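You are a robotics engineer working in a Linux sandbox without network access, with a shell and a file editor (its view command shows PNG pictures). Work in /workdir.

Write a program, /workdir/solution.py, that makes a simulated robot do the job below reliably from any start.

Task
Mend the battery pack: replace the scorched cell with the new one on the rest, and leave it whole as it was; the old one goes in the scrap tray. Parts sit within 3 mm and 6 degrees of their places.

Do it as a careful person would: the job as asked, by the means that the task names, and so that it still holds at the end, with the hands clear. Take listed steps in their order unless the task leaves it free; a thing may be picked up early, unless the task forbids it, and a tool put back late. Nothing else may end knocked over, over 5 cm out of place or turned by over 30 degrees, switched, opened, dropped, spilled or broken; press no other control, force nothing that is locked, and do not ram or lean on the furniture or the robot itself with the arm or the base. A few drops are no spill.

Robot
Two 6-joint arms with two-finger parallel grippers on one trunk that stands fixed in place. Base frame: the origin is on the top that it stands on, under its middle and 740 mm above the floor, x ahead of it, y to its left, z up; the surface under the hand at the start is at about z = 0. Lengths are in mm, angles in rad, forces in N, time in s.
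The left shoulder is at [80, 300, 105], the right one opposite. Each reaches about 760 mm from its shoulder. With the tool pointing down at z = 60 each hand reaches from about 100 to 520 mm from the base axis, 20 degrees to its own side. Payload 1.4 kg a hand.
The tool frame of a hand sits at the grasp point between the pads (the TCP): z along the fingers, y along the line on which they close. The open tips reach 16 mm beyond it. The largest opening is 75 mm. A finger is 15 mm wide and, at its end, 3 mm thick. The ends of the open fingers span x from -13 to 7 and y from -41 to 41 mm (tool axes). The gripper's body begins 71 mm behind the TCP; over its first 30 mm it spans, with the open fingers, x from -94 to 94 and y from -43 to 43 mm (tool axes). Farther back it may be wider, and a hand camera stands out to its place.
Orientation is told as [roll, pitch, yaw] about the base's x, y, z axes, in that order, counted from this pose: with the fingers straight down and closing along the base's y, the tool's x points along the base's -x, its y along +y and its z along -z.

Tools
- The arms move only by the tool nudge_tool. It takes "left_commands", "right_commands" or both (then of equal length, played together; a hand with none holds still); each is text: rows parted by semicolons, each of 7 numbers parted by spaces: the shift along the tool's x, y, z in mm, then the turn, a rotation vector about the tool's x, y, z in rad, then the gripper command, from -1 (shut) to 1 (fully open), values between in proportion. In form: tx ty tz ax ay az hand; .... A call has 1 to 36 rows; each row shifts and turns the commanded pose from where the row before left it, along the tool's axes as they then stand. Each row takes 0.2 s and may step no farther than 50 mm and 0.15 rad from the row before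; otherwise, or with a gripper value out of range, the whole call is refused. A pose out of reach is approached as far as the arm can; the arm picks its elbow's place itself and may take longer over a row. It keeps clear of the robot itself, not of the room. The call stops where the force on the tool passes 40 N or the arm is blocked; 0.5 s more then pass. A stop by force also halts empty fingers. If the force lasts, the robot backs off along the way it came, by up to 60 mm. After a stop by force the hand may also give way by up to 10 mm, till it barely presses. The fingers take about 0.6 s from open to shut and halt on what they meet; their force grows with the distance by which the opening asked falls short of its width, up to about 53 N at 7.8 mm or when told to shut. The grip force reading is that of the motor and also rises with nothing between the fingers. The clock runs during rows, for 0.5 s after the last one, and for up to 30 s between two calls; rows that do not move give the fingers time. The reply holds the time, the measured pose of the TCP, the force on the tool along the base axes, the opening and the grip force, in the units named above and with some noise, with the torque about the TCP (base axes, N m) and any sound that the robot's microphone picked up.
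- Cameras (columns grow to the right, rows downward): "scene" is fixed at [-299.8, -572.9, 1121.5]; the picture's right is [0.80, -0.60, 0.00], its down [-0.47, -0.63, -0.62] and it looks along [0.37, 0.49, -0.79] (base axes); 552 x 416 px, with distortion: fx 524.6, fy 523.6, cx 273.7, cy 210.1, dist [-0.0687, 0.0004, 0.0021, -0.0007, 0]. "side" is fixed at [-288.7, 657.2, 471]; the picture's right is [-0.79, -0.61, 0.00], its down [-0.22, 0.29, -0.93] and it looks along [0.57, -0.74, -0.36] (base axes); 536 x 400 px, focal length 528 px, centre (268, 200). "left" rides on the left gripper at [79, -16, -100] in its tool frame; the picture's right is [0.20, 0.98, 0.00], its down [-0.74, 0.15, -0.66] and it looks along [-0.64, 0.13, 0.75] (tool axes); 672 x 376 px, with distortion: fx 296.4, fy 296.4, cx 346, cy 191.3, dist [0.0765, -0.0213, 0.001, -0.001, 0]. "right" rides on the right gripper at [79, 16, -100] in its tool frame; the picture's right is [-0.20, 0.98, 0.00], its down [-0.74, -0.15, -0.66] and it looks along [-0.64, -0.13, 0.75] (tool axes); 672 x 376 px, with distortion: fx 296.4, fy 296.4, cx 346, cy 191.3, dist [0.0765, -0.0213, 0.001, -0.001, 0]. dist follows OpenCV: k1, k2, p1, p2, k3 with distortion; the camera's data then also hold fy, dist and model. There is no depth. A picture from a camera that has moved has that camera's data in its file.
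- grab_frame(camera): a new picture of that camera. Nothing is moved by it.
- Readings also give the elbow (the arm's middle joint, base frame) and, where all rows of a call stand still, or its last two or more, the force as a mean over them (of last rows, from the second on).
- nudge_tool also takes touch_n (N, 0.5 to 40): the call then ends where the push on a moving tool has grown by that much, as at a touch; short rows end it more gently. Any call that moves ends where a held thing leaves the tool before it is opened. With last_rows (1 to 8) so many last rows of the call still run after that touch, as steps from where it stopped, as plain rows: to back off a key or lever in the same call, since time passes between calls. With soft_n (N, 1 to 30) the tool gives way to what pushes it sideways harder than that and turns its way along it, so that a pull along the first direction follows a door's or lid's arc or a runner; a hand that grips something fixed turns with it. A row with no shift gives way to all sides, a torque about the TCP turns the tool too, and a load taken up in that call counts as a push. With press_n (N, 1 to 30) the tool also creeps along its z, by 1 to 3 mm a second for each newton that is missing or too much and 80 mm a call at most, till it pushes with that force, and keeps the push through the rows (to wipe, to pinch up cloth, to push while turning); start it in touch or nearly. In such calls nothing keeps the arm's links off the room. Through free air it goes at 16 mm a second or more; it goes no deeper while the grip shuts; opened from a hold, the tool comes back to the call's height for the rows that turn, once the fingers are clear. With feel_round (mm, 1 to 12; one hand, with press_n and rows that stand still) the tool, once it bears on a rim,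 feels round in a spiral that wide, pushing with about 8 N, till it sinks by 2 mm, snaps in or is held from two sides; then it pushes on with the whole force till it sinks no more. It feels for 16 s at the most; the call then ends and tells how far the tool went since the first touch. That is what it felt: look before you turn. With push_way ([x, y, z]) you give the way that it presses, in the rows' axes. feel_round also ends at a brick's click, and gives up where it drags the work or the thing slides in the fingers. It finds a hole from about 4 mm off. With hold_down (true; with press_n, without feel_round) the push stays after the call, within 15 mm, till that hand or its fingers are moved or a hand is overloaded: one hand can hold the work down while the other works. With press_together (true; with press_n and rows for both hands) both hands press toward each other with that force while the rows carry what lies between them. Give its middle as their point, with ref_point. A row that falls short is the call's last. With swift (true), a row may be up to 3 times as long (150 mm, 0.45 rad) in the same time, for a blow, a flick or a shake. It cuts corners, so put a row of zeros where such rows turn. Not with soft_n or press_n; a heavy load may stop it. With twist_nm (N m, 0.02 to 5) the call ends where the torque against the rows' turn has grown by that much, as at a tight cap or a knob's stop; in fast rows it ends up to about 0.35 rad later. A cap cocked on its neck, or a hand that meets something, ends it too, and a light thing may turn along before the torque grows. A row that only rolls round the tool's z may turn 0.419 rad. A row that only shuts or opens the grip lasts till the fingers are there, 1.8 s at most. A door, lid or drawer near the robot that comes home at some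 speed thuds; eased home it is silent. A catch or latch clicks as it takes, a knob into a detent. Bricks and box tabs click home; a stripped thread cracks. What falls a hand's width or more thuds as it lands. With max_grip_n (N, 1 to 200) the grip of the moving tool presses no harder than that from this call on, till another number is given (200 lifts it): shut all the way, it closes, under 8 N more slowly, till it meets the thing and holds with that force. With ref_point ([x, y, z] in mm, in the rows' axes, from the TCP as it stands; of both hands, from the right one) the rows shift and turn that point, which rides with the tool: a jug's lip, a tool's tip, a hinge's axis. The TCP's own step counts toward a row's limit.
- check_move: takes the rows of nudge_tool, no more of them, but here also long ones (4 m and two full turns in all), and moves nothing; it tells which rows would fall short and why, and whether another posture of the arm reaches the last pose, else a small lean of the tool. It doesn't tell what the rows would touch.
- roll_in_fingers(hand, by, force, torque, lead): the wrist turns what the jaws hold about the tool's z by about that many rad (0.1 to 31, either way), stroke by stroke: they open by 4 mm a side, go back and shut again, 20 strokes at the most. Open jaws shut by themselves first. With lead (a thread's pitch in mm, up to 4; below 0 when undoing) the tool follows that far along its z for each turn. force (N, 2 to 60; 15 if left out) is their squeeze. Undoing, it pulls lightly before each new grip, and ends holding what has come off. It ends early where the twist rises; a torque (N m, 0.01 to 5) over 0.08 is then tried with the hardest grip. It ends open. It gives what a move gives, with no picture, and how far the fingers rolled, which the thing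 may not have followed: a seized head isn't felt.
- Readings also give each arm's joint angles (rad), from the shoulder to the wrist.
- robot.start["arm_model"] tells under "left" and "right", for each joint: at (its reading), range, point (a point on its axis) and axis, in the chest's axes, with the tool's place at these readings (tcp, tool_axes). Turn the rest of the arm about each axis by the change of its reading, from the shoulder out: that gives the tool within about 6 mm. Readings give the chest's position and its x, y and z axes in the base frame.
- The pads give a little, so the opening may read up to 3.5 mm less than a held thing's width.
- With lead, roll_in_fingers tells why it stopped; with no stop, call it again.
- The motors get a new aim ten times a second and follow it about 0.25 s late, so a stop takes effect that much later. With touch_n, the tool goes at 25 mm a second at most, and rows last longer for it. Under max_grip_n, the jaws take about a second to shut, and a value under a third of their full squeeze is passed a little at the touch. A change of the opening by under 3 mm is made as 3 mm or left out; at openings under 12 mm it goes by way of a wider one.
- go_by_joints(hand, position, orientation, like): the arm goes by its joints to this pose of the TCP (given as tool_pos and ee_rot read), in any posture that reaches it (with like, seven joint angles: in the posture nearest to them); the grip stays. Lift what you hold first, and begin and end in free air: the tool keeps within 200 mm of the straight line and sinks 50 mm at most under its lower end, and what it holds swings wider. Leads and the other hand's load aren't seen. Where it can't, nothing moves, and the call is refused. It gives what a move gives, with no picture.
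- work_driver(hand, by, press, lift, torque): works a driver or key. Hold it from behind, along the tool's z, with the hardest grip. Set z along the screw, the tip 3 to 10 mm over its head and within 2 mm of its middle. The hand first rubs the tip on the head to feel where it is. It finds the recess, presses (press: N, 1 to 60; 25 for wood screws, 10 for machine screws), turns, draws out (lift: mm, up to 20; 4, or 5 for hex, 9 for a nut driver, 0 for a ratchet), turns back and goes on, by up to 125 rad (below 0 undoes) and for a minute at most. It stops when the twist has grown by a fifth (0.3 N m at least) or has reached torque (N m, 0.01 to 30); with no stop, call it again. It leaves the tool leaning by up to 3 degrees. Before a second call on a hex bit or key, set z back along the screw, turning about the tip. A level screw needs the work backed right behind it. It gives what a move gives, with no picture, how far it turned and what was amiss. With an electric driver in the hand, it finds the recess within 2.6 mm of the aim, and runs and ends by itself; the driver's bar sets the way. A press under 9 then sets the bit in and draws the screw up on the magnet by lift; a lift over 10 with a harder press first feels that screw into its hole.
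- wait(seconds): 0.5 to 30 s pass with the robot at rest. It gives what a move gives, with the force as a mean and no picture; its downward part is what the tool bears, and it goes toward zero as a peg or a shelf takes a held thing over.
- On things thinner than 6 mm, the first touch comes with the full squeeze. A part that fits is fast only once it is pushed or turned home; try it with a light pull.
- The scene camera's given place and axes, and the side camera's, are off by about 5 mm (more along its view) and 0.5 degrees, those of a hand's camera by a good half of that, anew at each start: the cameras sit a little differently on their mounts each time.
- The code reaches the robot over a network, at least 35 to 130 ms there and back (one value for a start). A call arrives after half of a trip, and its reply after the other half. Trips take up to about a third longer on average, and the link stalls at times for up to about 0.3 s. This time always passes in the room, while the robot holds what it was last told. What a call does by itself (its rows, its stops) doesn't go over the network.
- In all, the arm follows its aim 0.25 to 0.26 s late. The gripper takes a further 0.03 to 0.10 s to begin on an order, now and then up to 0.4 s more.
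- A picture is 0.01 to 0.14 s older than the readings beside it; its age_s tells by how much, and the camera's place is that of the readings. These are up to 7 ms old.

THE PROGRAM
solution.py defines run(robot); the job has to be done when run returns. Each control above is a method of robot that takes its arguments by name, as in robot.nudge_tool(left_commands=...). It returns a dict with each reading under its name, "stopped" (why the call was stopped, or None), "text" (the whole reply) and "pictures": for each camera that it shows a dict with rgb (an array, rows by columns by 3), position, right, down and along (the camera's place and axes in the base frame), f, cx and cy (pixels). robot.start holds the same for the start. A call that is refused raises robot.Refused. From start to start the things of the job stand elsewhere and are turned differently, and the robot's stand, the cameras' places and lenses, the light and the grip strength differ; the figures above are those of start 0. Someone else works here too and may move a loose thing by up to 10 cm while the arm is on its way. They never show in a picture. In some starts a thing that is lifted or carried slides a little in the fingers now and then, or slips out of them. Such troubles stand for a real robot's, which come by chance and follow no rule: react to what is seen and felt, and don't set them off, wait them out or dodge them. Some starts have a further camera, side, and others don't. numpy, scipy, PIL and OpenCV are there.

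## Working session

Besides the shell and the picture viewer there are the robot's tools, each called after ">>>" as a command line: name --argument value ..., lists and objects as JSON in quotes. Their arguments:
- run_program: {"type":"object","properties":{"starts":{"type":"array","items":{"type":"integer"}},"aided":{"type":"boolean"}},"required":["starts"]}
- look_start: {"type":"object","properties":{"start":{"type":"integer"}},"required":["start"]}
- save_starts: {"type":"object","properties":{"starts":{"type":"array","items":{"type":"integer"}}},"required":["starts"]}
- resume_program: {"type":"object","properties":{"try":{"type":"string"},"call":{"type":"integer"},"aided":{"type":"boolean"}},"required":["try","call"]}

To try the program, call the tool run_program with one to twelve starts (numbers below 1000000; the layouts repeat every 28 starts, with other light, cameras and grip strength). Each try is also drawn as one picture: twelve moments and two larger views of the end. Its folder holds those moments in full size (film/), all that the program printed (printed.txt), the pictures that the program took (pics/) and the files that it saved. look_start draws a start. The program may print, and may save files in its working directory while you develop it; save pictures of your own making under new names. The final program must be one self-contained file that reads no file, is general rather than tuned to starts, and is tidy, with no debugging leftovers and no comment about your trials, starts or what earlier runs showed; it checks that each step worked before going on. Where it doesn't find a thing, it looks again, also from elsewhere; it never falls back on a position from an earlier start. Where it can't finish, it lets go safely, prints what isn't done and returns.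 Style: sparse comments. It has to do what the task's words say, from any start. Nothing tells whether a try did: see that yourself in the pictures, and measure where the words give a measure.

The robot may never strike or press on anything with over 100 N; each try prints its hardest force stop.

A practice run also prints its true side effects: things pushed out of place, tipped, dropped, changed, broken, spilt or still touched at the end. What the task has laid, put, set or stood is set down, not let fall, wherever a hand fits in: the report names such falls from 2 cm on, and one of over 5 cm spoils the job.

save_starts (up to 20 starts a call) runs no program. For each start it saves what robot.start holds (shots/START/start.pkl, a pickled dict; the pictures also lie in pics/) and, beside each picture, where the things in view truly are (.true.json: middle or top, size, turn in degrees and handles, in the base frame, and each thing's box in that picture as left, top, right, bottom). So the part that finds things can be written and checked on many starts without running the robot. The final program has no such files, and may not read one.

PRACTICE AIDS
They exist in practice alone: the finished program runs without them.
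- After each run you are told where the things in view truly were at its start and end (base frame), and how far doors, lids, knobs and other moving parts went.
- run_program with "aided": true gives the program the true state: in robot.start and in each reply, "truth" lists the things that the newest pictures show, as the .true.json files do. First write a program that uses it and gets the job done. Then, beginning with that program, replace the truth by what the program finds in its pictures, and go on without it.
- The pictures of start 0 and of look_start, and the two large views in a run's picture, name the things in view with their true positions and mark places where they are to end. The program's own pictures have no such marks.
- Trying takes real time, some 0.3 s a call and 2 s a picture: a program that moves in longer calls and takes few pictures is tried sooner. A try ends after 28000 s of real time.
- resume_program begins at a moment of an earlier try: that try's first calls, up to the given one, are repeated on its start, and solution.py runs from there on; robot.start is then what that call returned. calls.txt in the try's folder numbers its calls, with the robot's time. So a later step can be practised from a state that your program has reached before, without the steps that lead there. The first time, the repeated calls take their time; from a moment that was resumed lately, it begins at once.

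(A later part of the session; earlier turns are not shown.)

```bash
cd /workdir && cat src/a_base.py src/b_arm.py src/c_view.py
```

```text
"""Replaces the scorched cell of a battery pack, using both arms and their hand cameras."""
import contextlib
import itertools
import re

import cv2
import numpy as np
from scipy import ndimage
from scipy.spatial.transform import Rotation

X, Y, Z = 0, 1, 2


class Setback(Exception):
    """A step did not work, but may be tried again."""


class Shortfall(Setback):
    """The robot ended a move short of its own body or of the other arm."""


# ---------------------------------------------------------------- geometry

def shift(x=0.0, y=0.0, z=0.0):
    T = np.eye(4)
    T[:3, 3] = x, y, z
    return T


def turn(axis, angle):
    T = np.eye(4)
    i, j = (axis + 1) % 3, (axis + 2) % 3
    T[i, i] = T[j, j] = np.cos(angle)
    T[j, i] = np.sin(angle)
    T[i, j] = -T[j, i]
    return T


def inverse(T):
    out = np.eye(4)
    out[:3, :3] = T[:3, :3].T
    out[:3, 3] = -T[:3, 3] @ T[:3, :3]
    return out


def apply(T, points):
    return np.asarray(points) @ T[:3, :3].T + T[:3, 3]


def twist(v):
    T = shift(*v[:3])
    T[:3, :3] = cv2.Rodrigues(np.array(v[3:], float))[0]
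    return T


def offset(A, B):
    """The shift and rotation vector that lead from pose A to pose B, in A's axes."""
    D = inverse(A) @ B
    return np.r_[D[:3, 3], Rotation.from_matrix(D[:3, :3]).as_rotvec()]


def raised(T, height):
    return shift(z=height) @ T


def heading(T):
    return np.arctan2(T[1, 0], T[0, 0])


def norm(v):
    return np.linalg.norm(v, axis=-1)


# ---------------------------------------------------------------- kinematics

DOWN = turn(Y, np.pi)
TO_TOOL = shift(166.3, 0, -44) @ turn(Y, np.pi / 2)
AXES = Z, Y, Y, Y, Z, X
LINKS = [shift(20), shift(z=264), shift(245, 0, 60), shift(74), shift()]
LOWER = np.array([-2.3, -1.53, -1.24, -1.53, -1.53, -2.05])
UPPER = np.array([2.3, 2.05, 1.48, 1.53, 1.53, 2.05])


def chain(side, q):
    """The frames of the six joints and of the tool."""
    frames = [shift(60, 300 * side, 105) @ turn(Z, q[0])]
    for link, axis, angle in zip(LINKS, AXES[1:], q[1:]):
        frames.append(frames[-1] @ link @ turn(axis, angle))
    return frames + [frames[-1] @ TO_TOOL]


def forward(side, q):
    return chain(side, q)[-1]


def jacobian(side, q, point=(0, 0, 0)):
    frames = chain(side, q)
    axes = np.array([F[:3, axis] for F, axis in zip(frames, AXES)])
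    levers = apply(frames[-1], point) - [F[:3, 3] for F in frames[:6]]
    return np.vstack([np.cross(axes, levers).T, axes.T])


def backward(side, T):
    wrist = T @ inverse(TO_TOOL)
    w = wrist[:3, 3] - [60, 300 * side, 105]
    swing = np.arctan2(w[1], w[0])
    M = turn(Z, -swing) @ wrist
    pitch = np.arctan2(-M[2, 0], M[0, 0])
    out, up = np.hypot(w[0], w[1]) - 20 - 74 * np.cos(pitch), w[2] + 74 * np.sin(pitch)
    reach = np.hypot(out, up)
    cosine = (264 ** 2 + reach ** 2 - 245 ** 2 - 60 ** 2) / (2 * 264 * reach)
    if abs(cosine) > 1:
        return None
    shoulder = np.arctan2(out, up) - np.arccos(cosine)
    forearm = np.arctan2(264 * np.cos(shoulder) - up, out - 264 * np.sin(shoulder)) + np.arctan2(60, 245)
    return np.array([swing, shoulder, forearm - shoulder, pitch - forearm,
                     np.arcsin(np.clip(M[1, 0], -1, 1)), np.arctan2(-M[1, 2], M[1, 1])])


def joint_room(q):
    return min((q - LOWER).min(), (UPPER - q).min())


# ---------------------------------------------------------------- moving a soft arm

STIFFNESS = np.array([80, 80, 80, 10, 10, 10]) * 1e3
FRICTION = np.array([7, 22, 19, 18, 20, 13]) * 1e-3
BACKLASH = np.array([2.7, 0.5, 0.0, 1.0, 2.0, 2.0]) * 1e-3
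# An arm's calibration: joint offsets, posture-bound joint errors, backlash, base pose, camera mount.
OFFSETS, DRIFT, SLACK, BASE, MOUNT = (slice(i, i + 6) for i in range(0, 30, 6))
CALIBRATION_SPREAD = np.r_[[0.02] * 3, [0.06] * 3, np.array([1.2, 1.5, 1.5, 4, 3, 2]) * 1e-3, [8e-4] * 6,
                           [5] * 3, [0.012] * 3, [2, 2, 3], [0.006] * 3]
FINGER = np.array([(-3, 1.5, 9, 7), (-5, 3, -5, 11), (-8, 6, -22, 15), (-12, 10, -45, 21), (-38, 6, -50, 17),
                   (-15, 12, -65, 24), (-66, 8, -68, 19)])
PALM = np.array([(-20, 18, -85, 30), (-20, -18, -85, 30), (-62, 16, -89, 30), (-62, -16, -89, 30),
                 (-42, 0, -125, 36), (-40, 0, -157, 36), (79, -16, -112, 26), (30, -8, -115, 15),
                 (-83, 0, -76, 14)] + [(x, y, -76, 14) for x in (-83, -46, -8) for y in (-31, 31)])
LIMBS = np.array([(5, 0, 50, 48), (-5, 0, 22, 52), (195, 0, 60, 38), (145, 0, 60, 38), (95, 0, 60, 38),
                  (45, 0, 50, 42), (0, 0, 0, 48), (0, 0, 195, 42), (0, 0, 130, 42), (0, 0, 65, 42)])
SPHERE_FRAMES = [6] * (2 * len(FINGER) + len(PALM)) + [4, 3, 2, 2, 2, 2, 2, 1, 1, 1]
# The robot counts an arm as blocked that lags much farther behind its aim than this.
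LONGEST_LAG, WIDEST_LAG = 104, np.repeat([0.172, 0.33], 3)
JOINT_SETS = [list(s) for n in range(1, 7) for s in itertools.combinations(range(6), n)]


def read_pose(reply, name):
    roll, pitch, yaw = reply[name + '_ee_rot']
    return shift(*reply[name + '_tool_pos']) @ turn(Z, yaw) @ turn(Y, pitch) @ turn(X, roll) @ DOWN


class Arm:
    def __init__(self, robot, name, side):
        self.robot, self.name, self.side = robot, name, side
        self.calibration = np.zeros(30)
        self.lead = np.array([FRICTION, -FRICTION])
        self.gap = np.zeros(6)
        self.q = self.aim = self.read_joints(robot.start)
        self.other, self.in_step = None, False
        self.width = self.opening = robot.start[name + '_gripper_width']
        self.sounds, self.gain = '', np.ones(3)
        self.held_width = self.weight = self.force = 0
        picture = robot.start['pictures'][name]
        u, _, v = np.linalg.svd(np.array([picture[k] for k in ('right', 'down', 'along')]).T)
        camera = shift(*picture['position'])
        camera[:3, :3] = u @ v
        self.mount = inverse(forward(side, self.q)) @ camera

    def read_joints(self, reply):
        r, s = reply[self.name + '_joint angles'], self.side
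        q = np.array([-s * r[0], r[1], r[3] - np.pi / 2, r[4], s * (r[5] - np.pi / 2), -s * r[6]])
        T = forward(s, q)
        weights = np.repeat([1 / 0.15, 1 / 0.001], 3)
        error = (offset(T, read_pose(reply, self.name)).reshape(2, 3) @ T[:3, :3].T).ravel() * weights
        J = jacobian(s, q) * weights[:, None]
        return q + np.linalg.solve(J.T @ J + np.eye(6) / 0.0006 ** 2, J.T @ error)

    def refresh(self, reply):
        q = self.read_joints(reply)
        self.gap = np.clip(self.gap + (q - self.q) / BACKLASH.max(), -1, 1)
        self.q, self.width = q, reply[self.name + '_gripper_width']
        self.sounds += str(reply.get('heard') or '')

    def bias(self, gap=None, change=0):
        c = self.calibration + change
        return c[OFFSETS] + c[DRIFT] - (BACKLASH + c[SLACK]) * (self.gap if gap is None else gap)

    def pose(self, q=None, gap=None, change=0):
        """Where the tool truly is at the joint readings q."""
        base = twist((self.calibration + change)[BASE])
        return base @ forward(self.side, (self.q if q is None else q) + self.bias(gap, change))

    def spheres(self, q=None, width=None):
        """Centres and radii that cover the arm: where it truly is, and where the robot takes it to be."""
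        q = self.q if q is None else q
        frames = np.array([twist(self.calibration[BASE]) @ chain(self.side, q + self.bias()), chain(self.side, q)])
        finger = FINGER + [0, (self.width if width is None else width) / 2, 0, 0]
        balls = np.vstack([finger, finger * [1, -1, 1, 1], PALM * [1, self.side, 1, 1], LIMBS])
        spheres = (frames[:, SPHERE_FRAMES] @ (balls * [1, 1, 1, 0] + [0, 0, 0, 1])[..., None])[..., 0]
        spheres[..., 3] = balls[:, 3]
        return spheres

    def joints(self, T):
        """The joint readings that put the tool at T, or None."""
        q = backward(self.side, inverse(twist(self.calibration[BASE])) @ T)
        return None if q is None or joint_room(q - self.bias()) < 0 else q - self.bias()

    def send(self, aims, still=1):
        """Commands joint aims as rows, and keeps account of the commanded pose that they add up to."""
        stops = [self.aim]
        for aim in np.clip(np.reshape(aims, (-1, 6)), LOWER, UPPER):
            step = offset(forward(self.side, stops[-1]), forward(self.side, aim))
            stops += list(np.linspace(stops[-1], aim, int(max(norm(step[:3]) / 42, norm(step[3:]) / 0.13)) + 2)[1:])
        stops += stops[-1:] * still
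        for i in range(0, len(stops) - 1, 36):
            self.command(stops[i:i + 37])

    def command(self, stops):
        poses, grip = [forward(self.side, q) for q in stops], np.clip(self.opening / 37.5 - 1, -1, 1)
        rows = [offset(a, b) for a, b in zip(poses, poses[1:])]
        text = '; '.join(' '.join('%.5f' % v for v in (*row, grip)) for row in rows)
        try:
            reply = self.robot.nudge_tool(**{self.name + '_commands': text})
        except self.robot.Refused:
            self.in_step = False
            raise Setback('the %s arm refused a move' % self.name) from None
        self.refresh(reply)
        self.other.refresh(reply)
        self.aim, lost = stops[-1], self.emptied()
        for arm in self, self.other:
            if reply['stopped'] or lost:
                arm.in_step = False
            if reply['stopped']:
                arm.aim, arm.force = arm.q, 0
        if lost and not reply['stopped']:
            self.aim, self.force = self.q + self.leading(0), 0
        if lost or reply['stopped']:
            raise Setback('the %s hand %s' % (self.name, 'lost its load' if lost else 'was held up'))
        if short := re.search(r'out of reach.*?row (\d+).*?short by ([\d.]+) mm', reply['text']):
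            row = min(int(short[1]), len(rows))
            missing = min(1, float(short[2]) / (norm(rows[row - 1][:3]) + 0.1))
            self.aim, self.in_step = stops[row] + (stops[row - 1] - stops[row]) * missing, False
            raise Shortfall('the %s arm came too near the rest of the robot' % self.name)

    def reset_aim(self):
        """Makes the robot's commanded pose known again; needs free air."""
        T = forward(self.side, np.clip(self.q, LOWER, UPPER))
        angles = Rotation.from_matrix((T @ DOWN)[:3, :3]).as_euler('xyz')
        try:
            self.refresh(self.robot.go_by_joints(hand=self.name, position=T[:3, 3].tolist(),
                                                 orientation=angles.tolist()))
            self.aim, self.in_step = backward(self.side, T), True
        except self.robot.Refused:
            pass

    def grip(self, opening):
        self.opening, self.held_width, self.weight = opening, 0, 0
        self.send([], still=4)
        self.held_width = self.width if opening == 0 else 0

    def emptied(self):
        return self.width < self.held_width - 5

    def let_go(self):
        """Opens the fingers, but not so far that they wedge themselves between walls."""
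        width = self.width
        self.grip(min(width + 14, 75))
        if self.width < self.opening - 2:
            self.grip((width + self.width) / 2 + 0.7)

    def leading(self, way):
        """How far the aim has to lead each joint to move it up, down or, at way 0, not at all."""
        return self.lead.mean(0) + way * (self.lead[0] - self.lead[1]) / 2 + self.give(self.q, self.weight)

    def give(self, q, force):
        return jacobian(self.side, q)[2] * force / STIFFNESS

    def learn_lead(self, way, extra=0):
        seen = np.clip((self.aim - self.q - self.give(self.q, self.weight) + extra) * way, 0, 2.5 * FRICTION) * way
        for j in np.flatnonzero(way * self.in_step):
            self.lead[int(way[j] < 0), j] += 0.35 * (seen[j] - self.lead[int(way[j] < 0), j])

    def follow(self, path, pace=30, free=True):
        """Runs through joint waypoints at about `pace` mm a row."""
        path = np.array([self.q] + list(path))
        poses = [forward(self.side, q) for q in path]
        steps = np.array([offset(a, b) for a, b in zip(poses, poses[1:])])
        along = np.r_[0, np.cumsum(np.maximum(norm(steps[:, :3]), 280 * norm(steps[:, 3:])) + 1e-6)]
        count = np.arange(int(along[-1] / pace) + 3) + 1
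        speed = np.minimum(1, np.minimum(count / 2.5, count[::-1] / 4))
        marks = np.cumsum(speed) / speed.sum() * along[-1]
        stops = np.array([np.interp(marks, along, joint) for joint in path.T]).T
        rates = np.diff(stops, axis=0, prepend=[self.q])
        ways = np.clip(rates / (0.08 * abs(rates).max(1, keepdims=True) + 1e-4), -1, 1)
        self.force = 0
        self.send(stops + self.leading(ways))
        way = np.trunc(ways[-1])
        self.gap = np.where(way != 0, way, self.gap)
        if free and along[-1] > 10:
            self.learn_lead(way)

    def line(self, goal, pace=20, free=True):
        start = self.pose()
        step = offset(start, goal)
        path = [self.joints(start @ twist(step * t)) for t in np.linspace(0, 1, int(norm(step[:3]) / 8) + 2)[1:]]
        if any(q is None for q in path):
            raise Setback('a pose is out of reach')
        self.follow(path, pace, free)

    def settle(self, goal, tolerance, points=((0, 0, 0),), tries=5):
        """Trims single joints till the given tool points are in place; the others rest on their friction."""
        def error():
            T = self.pose()
            spin = T[:3, :3] @ offset(T, goal)[3:]
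            return (apply(goal, points) - apply(T, points)) * [1, 1, 0.4], spin * 25

        for _ in range(tries):
            gaps, spin = error()
            if max(norm(gaps).max(), norm(spin)) < tolerance:
                return True
            blocks = [jacobian(self.side, self.q + self.bias(), p) for p in points]
            J = np.vstack([b[:3] * [[1], [1], [0.4]] for b in blocks] + [blocks[0][3:] * 25])
            wanted = np.r_[gaps.ravel(), spin]
            options = []
            for chosen in JOINT_SETS:
                step = np.zeros(6)
                step[chosen] = np.linalg.lstsq(J[:, chosen], wanted, rcond=None)[0]
                noise = np.sum((J[:, chosen] * 0.0007) ** 2) + np.sum((J * step * 0.12) ** 2)
                options.append((np.sum((wanted - J @ step) ** 2) + noise, step))
            step = min(options, key=lambda option: option[0])[1]
            way, before = np.sign(step), self.q
            step += abs(way) * (way - self.gap) * (BACKLASH + self.calibration[SLACK])
            self.send([self.q + step + self.leading(way) - way * 0.001])
            self.learn_lead(way, way * 0.002 * (way * (self.q - before) < 0.0007))
        gaps, spin = error()
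        return max(norm(gaps).max(), norm(spin)) < tolerance

    def dip(self, depth, rows=3):
        """Goes down by the shoulder alone, which is more repeatable than a move of all joints."""
        way = np.eye(6)[1]
        step = way * depth / -jacobian(self.side, self.q)[2, 1]
        self.send([self.q + self.leading(way) + step * t for t in np.linspace(0, 1, rows + 1)])

    def pushing(self, q, force):
        """The aim at which the tool, held up at q, pushes upward with that force, and the share that can be had."""
        give = self.give(q, force)
        lead = self.leading(0) + give + 0.5 * FRICTION * np.clip(give / 0.02, -1, 1)
        lag = norm(apply(forward(self.side, q + lead) - forward(self.side, q), [0, 0, -60]))
        room = np.minimum(np.where(lead > 0, UPPER - q, q - LOWER).clip(0) + 0.03, WIDEST_LAG)
        share = 1 / max(1, lag / LONGEST_LAG, (abs(lead) / room).max())
        return q + share * lead, share

    def push(self, force, q=None, rows=3):
        """Pushes as hard as asked, or else as hard as the robot allows."""
        aim, self.force = self.pushing(self.q if q is None else q, force)[0], force
        with contextlib.suppress(Shortfall):
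            self.send(np.linspace(self.aim, aim, rows + 1)[1:])

    def ease_off(self):
        if self.force:
            self.send(np.linspace(self.aim, self.q + self.leading(0), 4)[1:])
            self.force = 0

# ---------------------------------------------------------------- pictures

TABLE, DARK, YELLOW, WHITE, TEAL, RED, BROWN, HIDDEN = range(8)
PALETTE = np.array([[90, 125, 90], [55, 52, 58], [205, 160, 60], [200, 195, 190],
                    [50, 160, 115], [170, 50, 50], [100, 65, 50]], np.float32)
SHADING = np.array([0.17, 0.17, 0.4, 0.1, 0.4, 0.4, 0.3])
WIDTH, HEIGHT, FOCUS, SUN_BLUR = 672, 376, 296.4, 25
CENTRE = np.array([335.5, 187.5])
# Outlines of the fingers and the gripper's body in the right camera, shut and fully open, from the centre.
HAND_OUTLINES = [
    ([(-5, -40), (-1, -39), (12, -3), (75, 81), (85, 109), (85, 190), (-10, 190), (-10, 157), (-10, 57), (-8, -16)],
     [(79, -57), (86, -55), (112, -20), (233, 70), (251, 97), (200, 190), (120, 190), (120, 157), (97, 57), (80, -31)]),
    ([(-3, -40), (-7, -39), (-20, -1), (-75, 89), (-100, 190), (5, 190), (5, 135), (0, -16)],
     [(-81, -25), (-87, -24), (-105, 14), (-185, 99), (-230, 190), (-60, 190), (-62, 135), (-73, -1)]),
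    ([(-95, 135), (-20, 128), (20, 124), (135, 113), (160, 190), (-100, 190)],
     [(-225, 155), (-20, 130), (20, 126), (150, 120), (160, 190), (-230, 190)])]


def project(points):
    return points[..., :2] / np.maximum(points[..., 2:], 1.0) * FOCUS + CENTRE


def rays(pixels):
    return np.concatenate([(pixels - CENTRE) / FOCUS, np.ones_like(pixels[..., :1])], -1)


def tones(rgb):
    """Two hues, no stronger than the palette's, and, with less weight, the brightness."""
    r, g, b = np.moveaxis(np.log(rgb + 6), -1, 0)
    return np.stack([np.clip(g - r, -1.25, 1.2), np.minimum(g - b, 1.05), 0.3 * np.log(rgb.mean(-1) + 6)], -1)


def contrast(first, second):
    """The mix of red, green and blue that tells two colours apart best, however they are shaded."""
    shades = PALETTE[[first, second]] * SHADING[[first, second], None]
    return np.linalg.solve(shades.T @ shades + 20 ** 2 * np.eye(3), PALETTE[second] - PALETTE[first])


TONES = tones(PALETTE)
CONTRASTS = np.array([[contrast(a, b) for b in range(HIDDEN)] for a in range(HIDDEN)])


class View:
    """A hand camera's picture, undistorted, evened out by the table's colour and sorted into colours."""

    def __init__(self, picture, arm):
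        self.arm, self.q, self.gap, self.width = arm, arm.q, arm.gap, arm.width
        lens = np.array([[picture['f'], 0, picture['cx'] - 0.5],
                         [0, picture.get('fy', picture['f']), picture['cy'] - 0.5], [0, 0, 1]])
        pinhole = np.array([[FOCUS, 0, CENTRE[0]], [0, FOCUS, CENTRE[1]], [0, 0, 1]])
        maps = cv2.initUndistortRectifyMap(lens, np.array(picture.get('dist', [0] * 5), float), None, pinhole,
                                           (WIDTH, HEIGHT), cv2.CV_32FC1)
        raw = np.asarray(picture['rgb'], np.float32)
        rgb = cv2.GaussianBlur(cv2.remap(raw, *maps, cv2.INTER_LINEAR), (0, 0), 0.7)
        self.border = cv2.remap(np.ones(raw.shape[:2], np.float32), *maps, cv2.INTER_LINEAR) < 0.99
        r, g, b = np.moveaxis(rgb, -1, 0)
        green = (g > 1.06 * r) & (g < 1.9 * r) & (g > 1.08 * b) & (g > 30)
        if green.mean() > 0.04:
            arm.gain = PALETTE[TABLE] / np.median(rgb[green], 0)
        rgb *= arm.gain
        light = np.dstack([green * np.log(rgb[..., 1] / PALETTE[TABLE, 1] + 0.01), green])
        light = cv2.GaussianBlur(light.astype(np.float32), (0, 0), SUN_BLUR)
        self.rgb = rgb / np.exp(light[..., :1] / (light[..., 1:] + 0.01)).clip(1)
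        smooth = tones(cv2.GaussianBlur(self.rgb, (0, 0), 0.8))
        self.colours = np.argmin([norm(smooth - tone) for tone in TONES], 0).astype(np.uint8)
        self.colours[(self.colours == TABLE) & (smooth[..., 0] < 0.17)] = WHITE
        shadow = np.uint8((self.rgb[..., 1] < 80) & (smooth[..., 0] > 0.2))
        self.shadow = cv2.dilate(cv2.erode(shadow, np.ones((3, 3), np.uint8)), np.ones((7, 7), np.uint8))

    def hide(self, spheres, slip):
        """Blanks out the own hand, displaced by `slip` pixels, and spheres given in the camera's axes."""
        mask = self.border.astype(np.uint8)
        for shut, wide in HAND_OUTLINES:
            outline = np.add(shut, np.subtract(wide, shut) * self.width / 75) * [-self.arm.side, 1]
            cv2.fillPoly(mask, [np.int32(np.round(outline + CENTRE + slip))], 1)
        mask = cv2.dilate(mask, np.ones((7, 7), np.uint8))
        for *centre, radius in spheres:
            if centre[2] > radius and norm(centre[:2]) < 2.5 * centre[2]:
                stretch = (norm(centre) / centre[2]) ** 0.5
                cv2.circle(mask, project(np.array(centre)).astype(int).tolist(),
                           int(FOCUS * (radius + 2) / centre[2] * stretch), 1, -1)
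        self.colours[mask > 0] = HIDDEN

    def colour_at(self, pixels):
        u, v = np.moveaxis(np.round(pixels), -1, 0)
        inside = (u >= 2) & (u < WIDTH - 2) & (v >= 2) & (v < HEIGHT - 2)
        return np.where(inside, self.colours[(v * inside).astype(int), (u * inside).astype(int)], HIDDEN)

    def greenness(self, pixels):
        """The share of the pixels that is in view, and how much more green than red it is, times that share."""
        u, v = np.round(pixels[self.colour_at(pixels) != HIDDEN]).astype(int).T
        return np.array([len(u), tones(self.rgb[v, u])[:, 0].sum()]) / len(pixels)

    def in_shadow(self, pixels):
        return cv2.remap(self.shadow, pixels[None].astype(np.float32), None, cv2.INTER_NEAREST)[0] > 0

    def crossings(self, pixels, normals, sides, reach):
        """Along each normal, the best places where the expected two colours meet, and how well they do."""
        steps = np.arange(-2 * reach - 6, 2 * reach + 7) / 2
        lines = (pixels[:, None] + steps[:, None] * normals[:, None]).astype(np.float32)
        rgb = cv2.remap(self.rgb, lines, None, cv2.INTER_LINEAR, borderMode=cv2.BORDER_REPLICATE)
        slope = np.einsum('nsk,nk->ns', rgb[:, 7:-3] - rgb[:, 3:-7], CONTRASTS[sides[:, 0], sides[:, 1]]).clip(0)
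        before, here, after = slope[:, :-2], slope[:, 1:-1], slope[:, 2:]
        tone, (first, second) = tones(rgb), TONES[sides.T][:, :, None]
        apart = second - first
        low, high = tone[:, 1:-11], tone[:, 11:-1]
        change = np.sum((high - low) * apart, -1) / norm(apart) ** 2
        misfit = np.maximum(norm(low - first), norm(high - second)) / norm(apart)
        score = np.clip(4 * change - 1, 0, 1) * np.clip(3 - 3 * misfit, 0, 1) * ((here >= before) & (here > after))
        score *= (self.colour_at(lines[:, 6:-6]) != HIDDEN) * here / ndimage.maximum_filter1d(here + 1e-6, 9, 1)
        places = steps[6:-6] + 0.25 * (before - after) / np.minimum(before - 2 * here + after, -1e-6)
        best = np.argsort(-score, 1)[:, :4]
        return np.take_along_axis(places, best, 1), np.take_along_axis(score, best, 1)
```

```bash
cd /workdir && cat src/d_parts.py src/e_scene.py
```

```text
# ---------------------------------------------------------------- parts

class Solid:
    """A box, or a rod along x, of one colour, with points and directions along its edges."""

    def __init__(self, colour, xs, ys, zs, rod=False):
        self.colour, self.rod = colour, rod
        self.low, self.high = np.sort(np.array([xs, ys, zs], float)).T
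        self.middle, self.half = (self.low + self.high) / 2, (self.high - self.low) / 2
        self.hull = np.array(list(itertools.product(xs, ys, zs)) * 2, float)
        points, ways = [], []
        if rod:
            angles = np.arange(16) * np.pi / 8
            ring = np.c_[0 * angles, np.cos(angles), np.sin(angles)]
            points = [[x, 0, 0] + self.middle * [0, 1, 1] + ring * self.half[1] for x in xs]
            ways = [np.cross([1, 0, 0], ring)] * 2
            self.hull = np.vstack(points)[::2]
        for axis in () if rod else np.flatnonzero(self.half > 1.4):
            for corner in self.hull[:8]:
                if corner[axis] == self.low[axis] and (self.half[Z] > 0.2 or corner[Z] == self.high[Z]):
                    points.append(self.along(corner, axis))
                    ways.append(0 * points[-1] + np.eye(3)[axis])
        self.points, self.ways = np.vstack(points), np.vstack(ways)

    def along(self, point, axis):
        count = int(2 * (2 * self.half[axis]) ** 0.65)
        line = np.tile(point, (count, 1))
        line[:, axis] = np.linspace(self.low[axis] + 1, self.high[axis] - 1, count)
        return line

    def edges(self, eye):
        _, y, z = eye - self.middle
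        if not self.rod or np.hypot(y, z) <= self.half[1]:
            return self.points, self.ways
        angles = np.arctan2(z, y) + np.array([-1, 1]) * np.arccos(self.half[1] / np.hypot(y, z))
        sides = np.vstack([self.along(self.middle + self.half * [0, np.cos(a), np.sin(a)], X) for a in angles])
        return np.vstack([self.points, sides]), np.vstack([self.ways, 0 * sides + [1, 0, 0]])

    def depths(self, eye, ways):
        """How far along each ray from the eye the solid is met."""
        ends = (np.array([self.low, self.high])[..., None] - eye[:, None]) / (ways + 1e-12)
        enter, leave = ends.min(0), ends.max(0)
        if self.rod:
            start, square = (eye - self.middle)[1:], ways[1] ** 2 + ways[2] ** 2 + 1e-12
            nearest = -(start @ ways[1:]) / square
            chord = nearest ** 2 - (start @ start - self.half[1] ** 2) / square
            chord = np.sign(chord) * np.sqrt(abs(chord))
            enter[1:], leave[1:] = nearest - chord, nearest + chord
        enter = enter.max(0)
        return np.where((enter <= leave.min(0)) & (enter > 0), enter, np.inf)


def both(half):
    return np.array([-half, half])


def cell_solids(colour, face=TABLE):
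    """The wrap, the red band at the positive end, and the bare faces, which mirror what the cell lies on."""
    pieces = (colour, (-32.4, 26), 8.8), (RED, (26, 32.4), 8.9), (face, (-32.5, -31), 8.1), (face, (31, 32.5), 8.1)
    return [Solid(shade, xs, both(radius), both(radius), True) for shade, xs, radius in pieces]


SHELL = [Solid(DARK, both(148), both(17), (0, 5.8))] + [
    Solid(DARK, (142 * s, 145.5 * s), both(13.5), (0, 13.7)) for s in (-1, 1)] + [
    Solid(HIDDEN, (x - 4, x + 4), both(9.5), (2.5, 21.5), True) for x in range(-138, 139, 69)]
PLUG = [Solid(DARK, both(24.3), (17, 30), (0, 8.6)), Solid(YELLOW, both(17.5), (21.5, 30.8), (3, 9.6))]
LID = [Solid(DARK, both(148), both(17), both(9.5)), Solid(WHITE, both(35.3), both(12.25), (9.7, 9.72))]
CLIP = [Solid(YELLOW, both(9.15), both(20.45), (10.7, 13.3))] + [
    Solid(YELLOW, both(9.15), (17.3 * s, 20.45 * s), (-13, 13.3)) for s in (-1, 1)]
TRAY = [Solid(RED, both(57), both(42), (0, 4))] + [
    Solid(RED, xs, ys, (2, 28)) for s in (-1, 1)
    for xs, ys in (((57 * s, 60 * s), both(43)), (both(58), (42 * s, 45 * s)))]
LID_SEAT = shift(z=15.5)
CLIP_SEATS = [shift(x, 0, 15) for x in (-104, 104)]
BAYS = [shift(x, 0, 12) for x in (-103.5, -34.5, 34.5, 103.5)]
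CONTENTS = [Solid(HIDDEN, both(136), both(8.7), (3.3, 20.7), True)] + [
    Solid(TEAL, bay[0, 3] + both(26), both(8.8), (3.2, 20.8), True) for bay in BAYS]


class Part:
    """A rigid thing whose parent is the table (None), another part or an arm."""

    def __init__(self, name, solids, marks=(), rests=(np.eye(4),), blur=1.0, play=1.0, depth=4.0,
                 handle=np.eye(4), weight=0.0):
        self.name, self.solids, self.marks, self.rests = name, solids, marks, rests
        self.blur, self.play, self.depth, self.handle, self.weight = blur, np.array(play), depth, handle, weight
        self.parent = self.local = self.laid = self.seen = self.seat = None
        self.round, self.dropped = solids[0].rod, False
        self.hull = np.vstack([solid.hull for solid in solids])

    def lowest(self, T):
        return apply(T, self.hull)[:, 2].min()

    def resting(self, T):
        """The pose T, moved up or down onto the table."""
        return raised(T, -self.lowest(T))

    def flat(self, T):
        """The pose T, tipped onto the nearest face and laid on the table."""
        up = T[:3, abs(T[2, :3]).argmax()]
        tip = Rotation.align_vectors([0, 0, np.sign(up[2])], up)[0].as_rotvec()
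        return self.resting(shift(*T[:3, 3]) @ twist(np.r_[0, 0, 0, tip]) @ shift(*-T[:3, 3]) @ T)

    def width(self, grasp):
        return np.ptp(apply(inverse(grasp), self.hull)[:, 1])

    def ends(self):
        return np.outer([-1, 1], [self.hull[:, 0].max(), 0, 0])


# ---------------------------------------------------------------- keeping track of things

ON_TABLE = np.array([60, 60, 0.2, 1e-3, 1e-3, 0.5])
LAID = np.array([3, 3, 0.3, 2e-3, 2e-3, 0.05])
ASKEW = np.array([60, 60, 10, 0.15, 0.15, 0.5])
SEATED = np.array([0.2, 0.2, 0.2, 2e-3, 1e-3, 1e-3])
IN_HAND = np.array([0.6, 0.4, 0.6, 0.008, 0.014, 0.008])
SLID = np.array([3, 1, 6, 0.03, 0.12, 0.05])
ROLLING = np.array([1, 1, 20, 60, 60, 1])
SWELLING = 0.4
FINGER_EDGES = np.array([[(7, 2.45, 11), (7.1, 6.15, -11.3)], [(7.05, 5.8, -11.3), (6.8, 20.2, -45)],
                         [(-35.3, 0, -25), (-13.9, 0, 5)]])
GAINS = np.diag([0, 0.9, 1.5, 1.2, 1.5, 1.5, 1.5, 0]) - 0.5
GAINS[HIDDEN], GAINS[:, TABLE], GAINS[TABLE], GAINS[:, HIDDEN] = 0.3, -1, 0, 0
GAINS[DARK, WHITE], GAINS[RED, BROWN] = 0, 0.6
CELL_SIZE, MAP_CORNER = 5, np.array([-150, -750])
MAP = np.moveaxis(np.mgrid[:220, :300, :1], 0, -1)[:, :, 0] * CELL_SIZE + [*MAP_CORNER, 0]


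def on_map(layer, points):
    index = np.clip(np.round((points[..., :2] - MAP_CORNER) / CELL_SIZE).astype(int), 0, np.array(layer.shape) - 1)
    return layer[index[..., 0], index[..., 1]]


def distance_to(region):
    return ndimage.distance_transform_edt(~region) * CELL_SIZE if region.any() else np.full(region.shape, 1e3)


def walls(bare, tall):
    """What lies beyond those edges of the table along which something tall stands, ahead of the robot."""
    tall, wall = tall & (MAP[..., 0] > 100), np.zeros_like(tall)
    corners = cv2.convexHull(np.float32(MAP[bare][:, :2]))[:, 0] if bare.any() else np.zeros((0, 2))
    for start, end in zip(corners, np.roll(corners, -1, 0)):
        outward = (end - start)[::-1] * [1, -1] / norm(end - start)
        if on_map(tall, np.linspace(start, end) - 70 * outward).mean() * norm(end - start) > 200:
            wall |= (MAP[..., :2] - start) @ outward > 0
    return wall


def paint(canvas, points, colour):
    """Fills the outline of points, given in the camera's axes, in a picture of half the size."""
    if (points[:, 2] > 10).any():
        cv2.fillConvexPoly(canvas, cv2.convexHull(np.int32(project(points) * 4)), int(colour), shift=3)


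class Scene:
    """One Kalman filter over the poses of all parts and the calibrations of both arms."""

    def __init__(self, arms):
        self.arms = arms
        rests = [turn(X, a * np.pi / 2) for a in (0, 1, 2)] + [turn(Y, np.pi / 2)]
        self.shell = Part('pack', SHELL, (YELLOW, WHITE, TEAL), depth=1.5, handle=LID_SEAT, weight=2.5)
        self.plug = Part('connector', PLUG)
        self.contents = Part('cells not yet told apart', CONTENTS)
        self.lid = Part('lid', LID, (WHITE, DARK), depth=1.5)
        self.clips = [Part('clip', CLIP, (YELLOW,), rests, depth=7) for _ in range(2)]
        self.cells = [Part('cell', cell_solids(TEAL)) for _ in range(3)]
        self.old = Part('scorched cell', cell_solids(BROWN, HIDDEN), (BROWN,), play=ROLLING, weight=0.45)
        self.new = Part('new cell', cell_solids(TEAL), (TEAL,), play=ROLLING, weight=0.45)
        self.tray = Part('scrap tray', TRAY, (RED,), blur=3)
        self.parts = [self.shell, self.plug, self.contents, self.tray, *self.cells, self.old, self.new, self.lid,
                      *self.clips]
        size = 0
        for thing in arms + self.parts:
            thing.slot = slice(size, size + (30 if thing in arms else 6))
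            size = thing.slot.stop
        self.zero = np.zeros(size)
        self.P = np.diag(np.r_[CALIBRATION_SPREAD, CALIBRATION_SPREAD, self.zero[60:]] ** 2)
        self.postures = {arm: arm.q for arm in arms}
        for part, seat in zip([self.lid] + self.clips, [LID_SEAT] + CLIP_SEATS):
            part.parent, part.local, part.seat = self.shell, seat, seat
            self.P[part.slot, part.slot] = np.diag((SEATED * (3 if part in self.clips else 1)) ** 2)
        self.bare, self.ever_bare, self.bulky = (np.zeros(MAP.shape[:2], bool) for _ in range(3))
        self.from_tall = self.from_wall = distance_to(self.bulky)
        self.plug_votes, self.tight, self.target, self.failed = 0, False, None, []

    def pose(self, thing, x=None):
        x = self.zero if x is None else x
        if isinstance(thing, Part):
            return self.pose(thing.parent, x) @ thing.local @ twist(x[thing.slot])
        return np.eye(4) if thing is None else thing.pose(change=x[thing.slot])

    def camera(self, view, x=None):
        arm, change = view.arm, (self.zero if x is None else x)[view.arm.slot]
        return arm.pose(view.q, view.gap, change) @ arm.mount @ twist((arm.calibration + change)[MOUNT])

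    def known(self):
        return [part for part in self.parts if part.local is not None
                and not (isinstance(part.parent, Part) and part.parent.local is None)]

    def load(self, arm):
        return next((part for part in self.parts if part.parent is arm), None)

    def root(self, part):
        return part.parent if isinstance(part.parent, Part) else part

    def carrier(self, part):
        return self.root(part).parent

    def shake(self, part, size):
        """Allows for the part having slid on the table by about `size` mm."""
        self.P = self.loosened(part, size * np.array([1, 1, 0, 0, 0, 0.01]), np.eye(4))

    def family(self, root):
        return [root] + [part for part in self.parts if part.parent is root]

    @contextlib.contextmanager
    def supposing(self, part, parent, local):
        before, part.parent, part.local = (part.parent, part.local), parent, local
        yield
        part.parent, part.local = before

    def loosened(self, part, spread, axes):
        """The covariance with the part's pose less sure by `spread`, given in those axes."""
        turned = np.kron(np.eye(2), self.pose(part)[:3, :3].T @ axes[:3, :3]) * spread
        P = self.P.copy()
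        P[part.slot, part.slot] += turned @ turned.T
        return P

    def put(self, part, parent, local, spread):
        """Starts the part afresh at a pose in its parent, with a spread in the parent's axes."""
        part.laid = local if part.parent else part.laid
        part.parent, part.local, part.seen = parent, local, None
        self.P[part.slot] = self.P[:, part.slot] = 0
        self.P = self.loosened(part, spread, self.pose(parent))

    def drop(self, part):
        part.dropped = True
        self.put(part, None, part.flat(self.pose(part)), ASKEW)

    def commit(self, x, P):
        for arm in self.arms:
            arm.calibration = arm.calibration + x[arm.slot]
        for part in self.known():
            part.local = part.local @ twist(x[part.slot])
        self.P = (P + P.T) / 2

    def age(self, arm, q):
        """Lets the posture-bound joint errors fade with the way that the arm has gone."""
        kept = 0.97 * np.exp(-norm(q - self.postures[arm]) / 0.6)
        self.postures[arm] = q
        rows = np.arange(len(self.zero))[arm.slot][DRIFT]
        arm.calibration[DRIFT] *= kept
        self.P[rows] *= kept
        self.P[:, rows] *= kept
        self.P[rows, rows] += (1 - kept ** 2) * CALIBRATION_SPREAD[DRIFT] ** 2

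    def edges(self, view, parts, x):
        """Points on the parts' edges that should show as a change of colour: owner, place, normal, colours."""
        to_camera = inverse(self.camera(view, x))
        solids = [(part, solid, T, inverse(T)) for part in self.known() for T in [to_camera @ self.pose(part, x)]
                  for solid in part.solids]
        colours = np.array([TABLE] + [solid.colour for _, solid, _, _ in solids])
        rows = []
        for i, (part, solid, T, back) in enumerate(solids):
            if part in parts:
                points, ways = solid.edges(back[:3, 3])
                rows.append(np.c_[apply(T, points), ways @ T[:3, :3].T, np.full(len(points), i + 1)])
        rows = np.vstack(rows)
        rows = rows[(rows[:, 2] > 15) & (view.colour_at(project(rows[:, :3])) != HIDDEN)
                    & (apply(inverse(to_camera), rows[:, :3])[:, 2] > 4)]
        normals = (project(rows[:, :3] + 0.1 * rows[:, 3:6]) - project(rows[:, :3]))[:, ::-1] * [1, -1]
        rows = np.c_[rows, normals / (norm(normals)[:, None] + 1e-12)]

        def beside(distance):
            ways = rays(project(rows[:, :3]) + np.reshape([-distance, distance], (2, 1, 1)) * rows[:, 7:])
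            ways = ways.reshape(-1, 3).T
            depths = [solid.depths(back[:3, 3], back[:3, :3] @ ways) for _, solid, _, back in solids]
            return np.argmin([np.full(ways.shape[1], 1e9)] + depths, 0).reshape(2, -1).T

        met = beside(0.15)
        keep = (met == rows[:, 6:7]).any(1) & (colours[met[:, 0]] != colours[met[:, 1]])
        rows, sides = rows[keep], colours[met[keep]]
        keep = ((colours[beside(2.0)] == sides) & (sides != HIDDEN)).all(1)
        owners = np.array([solids[int(i) - 1][0] for i in rows[keep, 6]], object)
        return owners, rows[keep, :3], rows[keep, 7:], sides[keep]

    def sensitivity(self, view, owners, points, normals, x):
        """How each edge point moves along its normal, in pixels, with the filter's state."""
        camera = self.camera(view, x)
        slope = np.c_[normals, -np.sum(normals * points[:, :2], 1) / points[:, 2]] * FOCUS / points[:, 2:]
        places = np.c_[apply(camera, points), np.ones(len(points))]
        levers = ((slope @ camera[:3, :3].T)[:, :, None] * places[:, None]).reshape(-1, 12)

        def motions(pose, slot):
            back = inverse(pose(x))
            return np.array([(pose(x + step) @ back - np.eye(4))[:3].ravel() / 1e-6
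                             for step in np.eye(len(x))[slot] * 1e-6]).T

        J = np.zeros((len(points), len(x)))
        J[:, view.arm.slot] = -levers @ motions(lambda y: self.camera(view, y), view.arm.slot)
        for thing in self.arms + self.parts:
            moved = [part for part in self.parts if thing in (part, part.parent, self.carrier(part))] + [thing]
            rows = np.array([owner in moved for owner in owners])
            if rows.any():
                J[rows, thing.slot] += levers[rows] @ motions(lambda y: self.pose(thing, y), thing.slot)
        return J

    def fit(self, view, edges, P, x=None, widest=14.0):
        """Fits the state to the picture's edges. Gives state, information and each part's share of found edges."""
        x = self.zero if x is None else x
        for remaining in range(5, -1, -1):
            owners, points, normals, sides = edges(x)
            if len(owners) < 10:
                return x, 0 * P, {}
            J = self.sensitivity(view, owners, points, normals, x)
            blur = np.array([getattr(owner, 'blur', 1.0) for owner in owners])
            spread = np.minimum(1.3 * np.sqrt(abs(np.sum(J @ P * J, 1))), widest)
            places, scores = view.crossings(project(points), normals, sides, int(2.5 * (spread + blur).max()))
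            # The border between two colours may show a little to one side, alike all along.
            pairs = np.sort(sides) @ [8, 1]
            signs = (pairs[:, None] == np.unique(pairs)) * np.sign(np.diff(sides))
            step, moved = self.zero, 0 * blur
            for narrowing in np.geomspace(1, 0.25, 7):
                scale = np.maximum(spread * narrowing, 0.7 * blur)[:, None]
                shares = scores * np.exp(-0.5 * ((places - moved[:, None]) / scale) ** 2)
                shares /= (shares.sum(1, keepdims=True) + 0.1) * (2 * scale) ** 2
                weights, pulls = shares.sum(1), np.sum(shares * places, 1)
                shared = signs / (weights @ abs(signs) + SWELLING ** -2)
                K = J.T - (J.T * weights) @ signs @ shared.T
                H = K * weights @ J
                step = np.linalg.solve(np.eye(len(x)) + P @ H, P @ (K @ pulls + H @ x)) - x
                moved = J @ step + shared @ ((pulls - weights * (J @ step)) @ signs)
            x = x + step
            if remaining == 0 or (spread.max() < 2.8 and abs(moved / blur).max() < 1.5):
                break
            widest = max(2.5, min(spread.max(), widest) / 2.5)
        found = ((abs(places - moved[:, None]) < 1.3 * blur[:, None]) & (scores > 0.2)).any(1)
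        faint = np.isin(pairs - 8 * TABLE, (DARK, TEAL)) & view.in_shadow(project(points)) | (pairs == 8 * DARK + BROWN)
        quality = {}
        for owner in {None, *owners}:
            rows = ((owners == owner) | (owner is None)) & (found | ~faint)
            if rows.sum() >= 10:
                expected, met = (normals[r].T @ normals[r] + 1.5 * np.eye(2) for r in (rows, rows & found))
                quality[owner] = np.linalg.eigvals(np.linalg.solve(expected, met)).real.min()
        return x, H, quality

    def accept(self, view, fitted, P):
        x, H, quality = fitted
        P = np.linalg.solve(np.eye(len(x)) + P @ H, P)
        # The linear model is off in proportion to the angles that are still unknown.
        self.commit(x, P + np.diag(P.diagonal()) * 2 * P.diagonal()[view.arm.slot][OFFSETS].max())
        for part in self.parts:
            if quality.get(part, 0) > 0.45:
                part.seen = view
                if part.parent is self.shell:
                    self.shell.seen = view

    def finger_edges(self, view, x):
        to_camera = inverse(self.camera(view, x)) @ view.arm.pose(view.q, view.gap, x[view.arm.slot])
        lines = FINGER_EDGES[:3 if view.width > 20 else 2] + [0, view.width / 2, 0]
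        lines = apply(to_camera, np.vstack([lines, lines[:, ::-1] * [1, -1, 1]]))
        points = np.linspace(lines[:, 0], lines[:, 1], 12)[1:-1].reshape(-1, 3)
        normals = np.tile(np.diff(project(lines), axis=1)[:, 0, ::-1] * [1, -1], (10, 1))
        normals /= norm(normals)[:, None]
        behind = view.colour_at(project(points) + 14 * normals)
        keep = (behind == TABLE) | (behind == WHITE)
        return np.full(keep.sum(), view.arm), points[keep], normals[keep], np.c_[0 * behind + DARK, behind][keep]

    def prepare(self, view):
        """Checks the camera's mount against the empty fingers, then blanks out both arms."""
        arm = view.arm
        if not self.load(arm):
            fitted = self.fit(view, lambda x: self.finger_edges(view, x), self.P)
            if fitted[2].get(None, 0) > 0.6:
                self.accept(view, fitted, self.P)
        balls = arm.other.spheres()[0]
        balls[:, :3] = apply(inverse(self.camera(view)), balls[:, :3])
        tips = [inverse(arm.mount @ twist(change))[:3, 3] for change in (arm.calibration[MOUNT], np.zeros(6))]
        view.hide(balls, project(tips[0]) - project(tips[1]))

    def guesses(self, view, root):
        """Poses on the table at which the thing covers a blob of its colours well, the best first."""
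        camera = self.camera(view)
        to_camera, colours = inverse(camera), view.colours[::2, ::2].copy()
        colours[(colours == TABLE) & ndimage.binary_dilation((colours != TABLE) & (colours != HIDDEN))] = HIDDEN
        shapes = [(part, solid.colour, solid.hull if part is root else apply(part.local, solid.hull))
                  for part in self.family(root) for solid in part.solids]
        for part in set(self.known()) - set(self.family(root)):
            for solid in part.solids:
                if solid.colour in root.marks:
                    paint(colours, apply(to_camera @ self.pose(part), solid.hull), HIDDEN)
        radius = norm(root.hull).max()

        def score(T, share=False):
            canvas = np.zeros_like(colours)
            for _, colour, hull in shapes:
                paint(canvas, apply(to_camera @ T, hull), colour)
            gains = GAINS[canvas[canvas > 0], colours[canvas > 0]]
            return gains.sum() / (len(gains) + 10 if share else 1)

        def climb(best, T):
            for size in (16, 16, 8, 8, 4, 2):
                for step in (shift(size), shift(y=size), turn(Z, 0.7 * size / radius)):
                    for move in (step, inverse(step)):
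                        upright = shift(*T[:3, 3]) @ turn(Z, heading(T))
                        moved = upright @ move @ inverse(upright) @ T
                        best, T = max((best, T), (score(moved), moved), key=lambda option: option[0])
            return best, T

        blobs = []
        for colour in root.marks:
            _, _, stats, centres = cv2.connectedComponentsWithStats(np.uint8(colours == colour))
            for area, centre in zip(stats[1:, 4], centres[1:]):
                way = camera[:3, :3] @ rays(2 * centre)
                area *= (2 * (camera[2, 3] - 15) / way[2] / FOCUS) ** 2
                if way[2] < -0.25 and 120 < area < 6 * radius ** 2:
                    blobs.append((area * GAINS[colour, colour], colour, way))
        turns = np.arange(-np.pi, np.pi, min(0.4, 12 / radius))
        if root.local is not None and radius > 50:
            turns = heading(root.local) + turns[abs(turns) < np.pi / 2]
        found, rests = [], [root.resting(rest) for rest in root.rests]
        rests += [raised(rest, height) for rest in rests for height in (12, 24) if root.dropped]
        for rest, (_, colour, way) in itertools.product(rests, sorted(blobs, key=lambda b: -b[0])[:5]):
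            options = []
            for part in {part for part, shade, _ in shapes if shade == colour}:
                anchor = np.vstack([hull for p, shade, hull in shapes if p is part and shade == colour]).mean(0)
                for angle in turns:
                    T = turn(Z, angle) @ rest
                    point = apply(T, anchor)
                    T = shift(*(camera[:3, 3] + way * (point[2] - camera[2, 3]) / way[2] - point)) @ T
                    options.append((score(T), T))
            found += [climb(*option) for option in sorted(options, key=lambda option: -option[0])[:2]]
        found = [T for _, T in sorted(found, key=lambda option: -option[0])[:4] if score(T, True) > 0.15]
        if root in self.clips:
            # A clip looks the same end for end, so its long axis is taken to have turned the shorter way.
            found = [T @ turn(Z, np.pi * (np.sum(root.laid[:3, :2] * T[:3, :2] * [0.1, 1]) < 0)) for T in found]
        return found

    def track(self, view, root, insist):
        """Follows a thing and what sits in it; if it has moved and is wanted, finds it anew."""
        def edges(x):
            return self.edges(view, self.family(root), x)

        def attempt(P, x=None):
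            fitted = self.fit(view, edges, P, x)
            if fitted[2].get(None, 0) > 0.55:
                self.accept(view, fitted, P)
                return True

        def starts():
            lying = ASKEW if root.dropped else ON_TABLE * root.play
            if root.parent:
                down = -self.pose(root.parent)[2, :3]
                yield from ((shift(*down * sag) @ before, SLID) for sag in (0, 9, 18))
            elif before is not None:
                yield before, lying
            # Past a held part, one stretch of the pack looks much like another.
            if root.parent is None and not (root is self.shell and self.load(view.arm)):
                root.local = before
                yield from ((T, lying) for T in self.guesses(view, root))

        before, sure = root.local, self.P.copy()
        if before is not None and attempt(sure) or not insist:
            return
        for start, spread in starts():
            self.put(root, root.parent, start, spread)
            x, H, quality = fitted = self.fit(view, edges, self.P, widest=9)
            if quality.get(None, 0) > 0.62:
                if before is not None:
                    change = x.copy()
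                    change[root.slot] = offset(before, start @ twist(x[root.slot]))
                    x = np.linalg.solve(np.eye(len(x)) + sure @ H, sure @ H @ change)
                    root.local = before
                    if change @ H @ (change - x) < 50 and attempt(sure, x):
                        return
                root.local = start
                return self.accept(view, fitted, self.P)
        root.local, self.P = before, sure

    def observe(self, view, wanted=()):
        """Takes in a picture that has just been taken."""
        self.age(view.arm, view.q)
        self.prepare(view)
        if self.load(view.arm):
            self.P = self.loosened(self.load(view.arm), IN_HAND / 4, view.arm.pose())
        for part in sorted(self.parts, key=lambda part: part.parent is not view.arm):
            if not isinstance(part.parent, Part) and (part in wanted or part.local is not None):
                self.track(view, part, part in wanted or part.parent is view.arm)
        if self.shell.seen is view and self.plug.local is None:
            self.seek_plug(view)

    def patch(self, view, xs, ys, z):
        """The pixels of a level patch, given in the pack's frame."""
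        return project(apply(inverse(self.camera(view)) @ self.pose(self.shell), list(itertools.product(xs, ys, [z]))))

    def seek_plug(self, view):
        """The connector is on that side of the pack which shows its contacts rather than bare table."""
        for side in -1, 1:
            colours = view.colour_at(self.patch(view, range(-15, 16), (23 * side, 26 * side), 9))
            self.plug_votes += side * np.mean(2 * (colours == YELLOW) - (colours == TABLE))
        if abs(self.plug_votes) > 2:
            self.put(self.plug, self.shell, turn(Z, np.pi * (self.plug_votes < 0)), SEATED)

    def chart(self, view):
        """Notes where the view shows bare table, and where something large."""
        camera = self.camera(view)
        points = apply(inverse(camera), MAP)
        steepness = camera[2, 3] / norm(points)
        colours = np.where((points[..., 2] > 30) & (steepness > 0.3), view.colour_at(project(points)), HIDDEN)
        patches, _ = ndimage.label(ndimage.binary_opening(colours == TABLE, np.ones((3, 3))))
        bare = (patches > 0) & (np.bincount(patches.ravel())[patches] > 300)
        taken = ndimage.binary_opening(~bare & (colours != HIDDEN), np.ones((2, 2)))
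        self.bare = self.bare & ~(taken & (steepness > 0.65)) | bare
        self.ever_bare |= bare
        pale = taken & (colours != RED) & (colours != BROWN)
        self.bulky |= (distance_to(distance_to(~pale) > 45) < 65) & pale
        tall = self.bulky & ~self.ever_bare & (self.distances(self.known()) > 40)
        self.from_tall = distance_to(tall) - distance_to(~tall)
        self.from_wall = distance_to(walls(self.ever_bare, tall))

    def distances(self, parts):
        """The map of distances to those of the parts that are not carried."""
        covered = np.zeros(MAP.shape[:2], np.uint8)
        for part in parts:
            if not self.carrier(part):
                corners = (apply(self.pose(part), part.hull)[:, :2] - MAP_CORNER) / CELL_SIZE
                cv2.fillConvexPoly(covered, cv2.convexHull(np.int32(np.round(corners[:, ::-1]))), 1)
        return distance_to(covered > 0)
```

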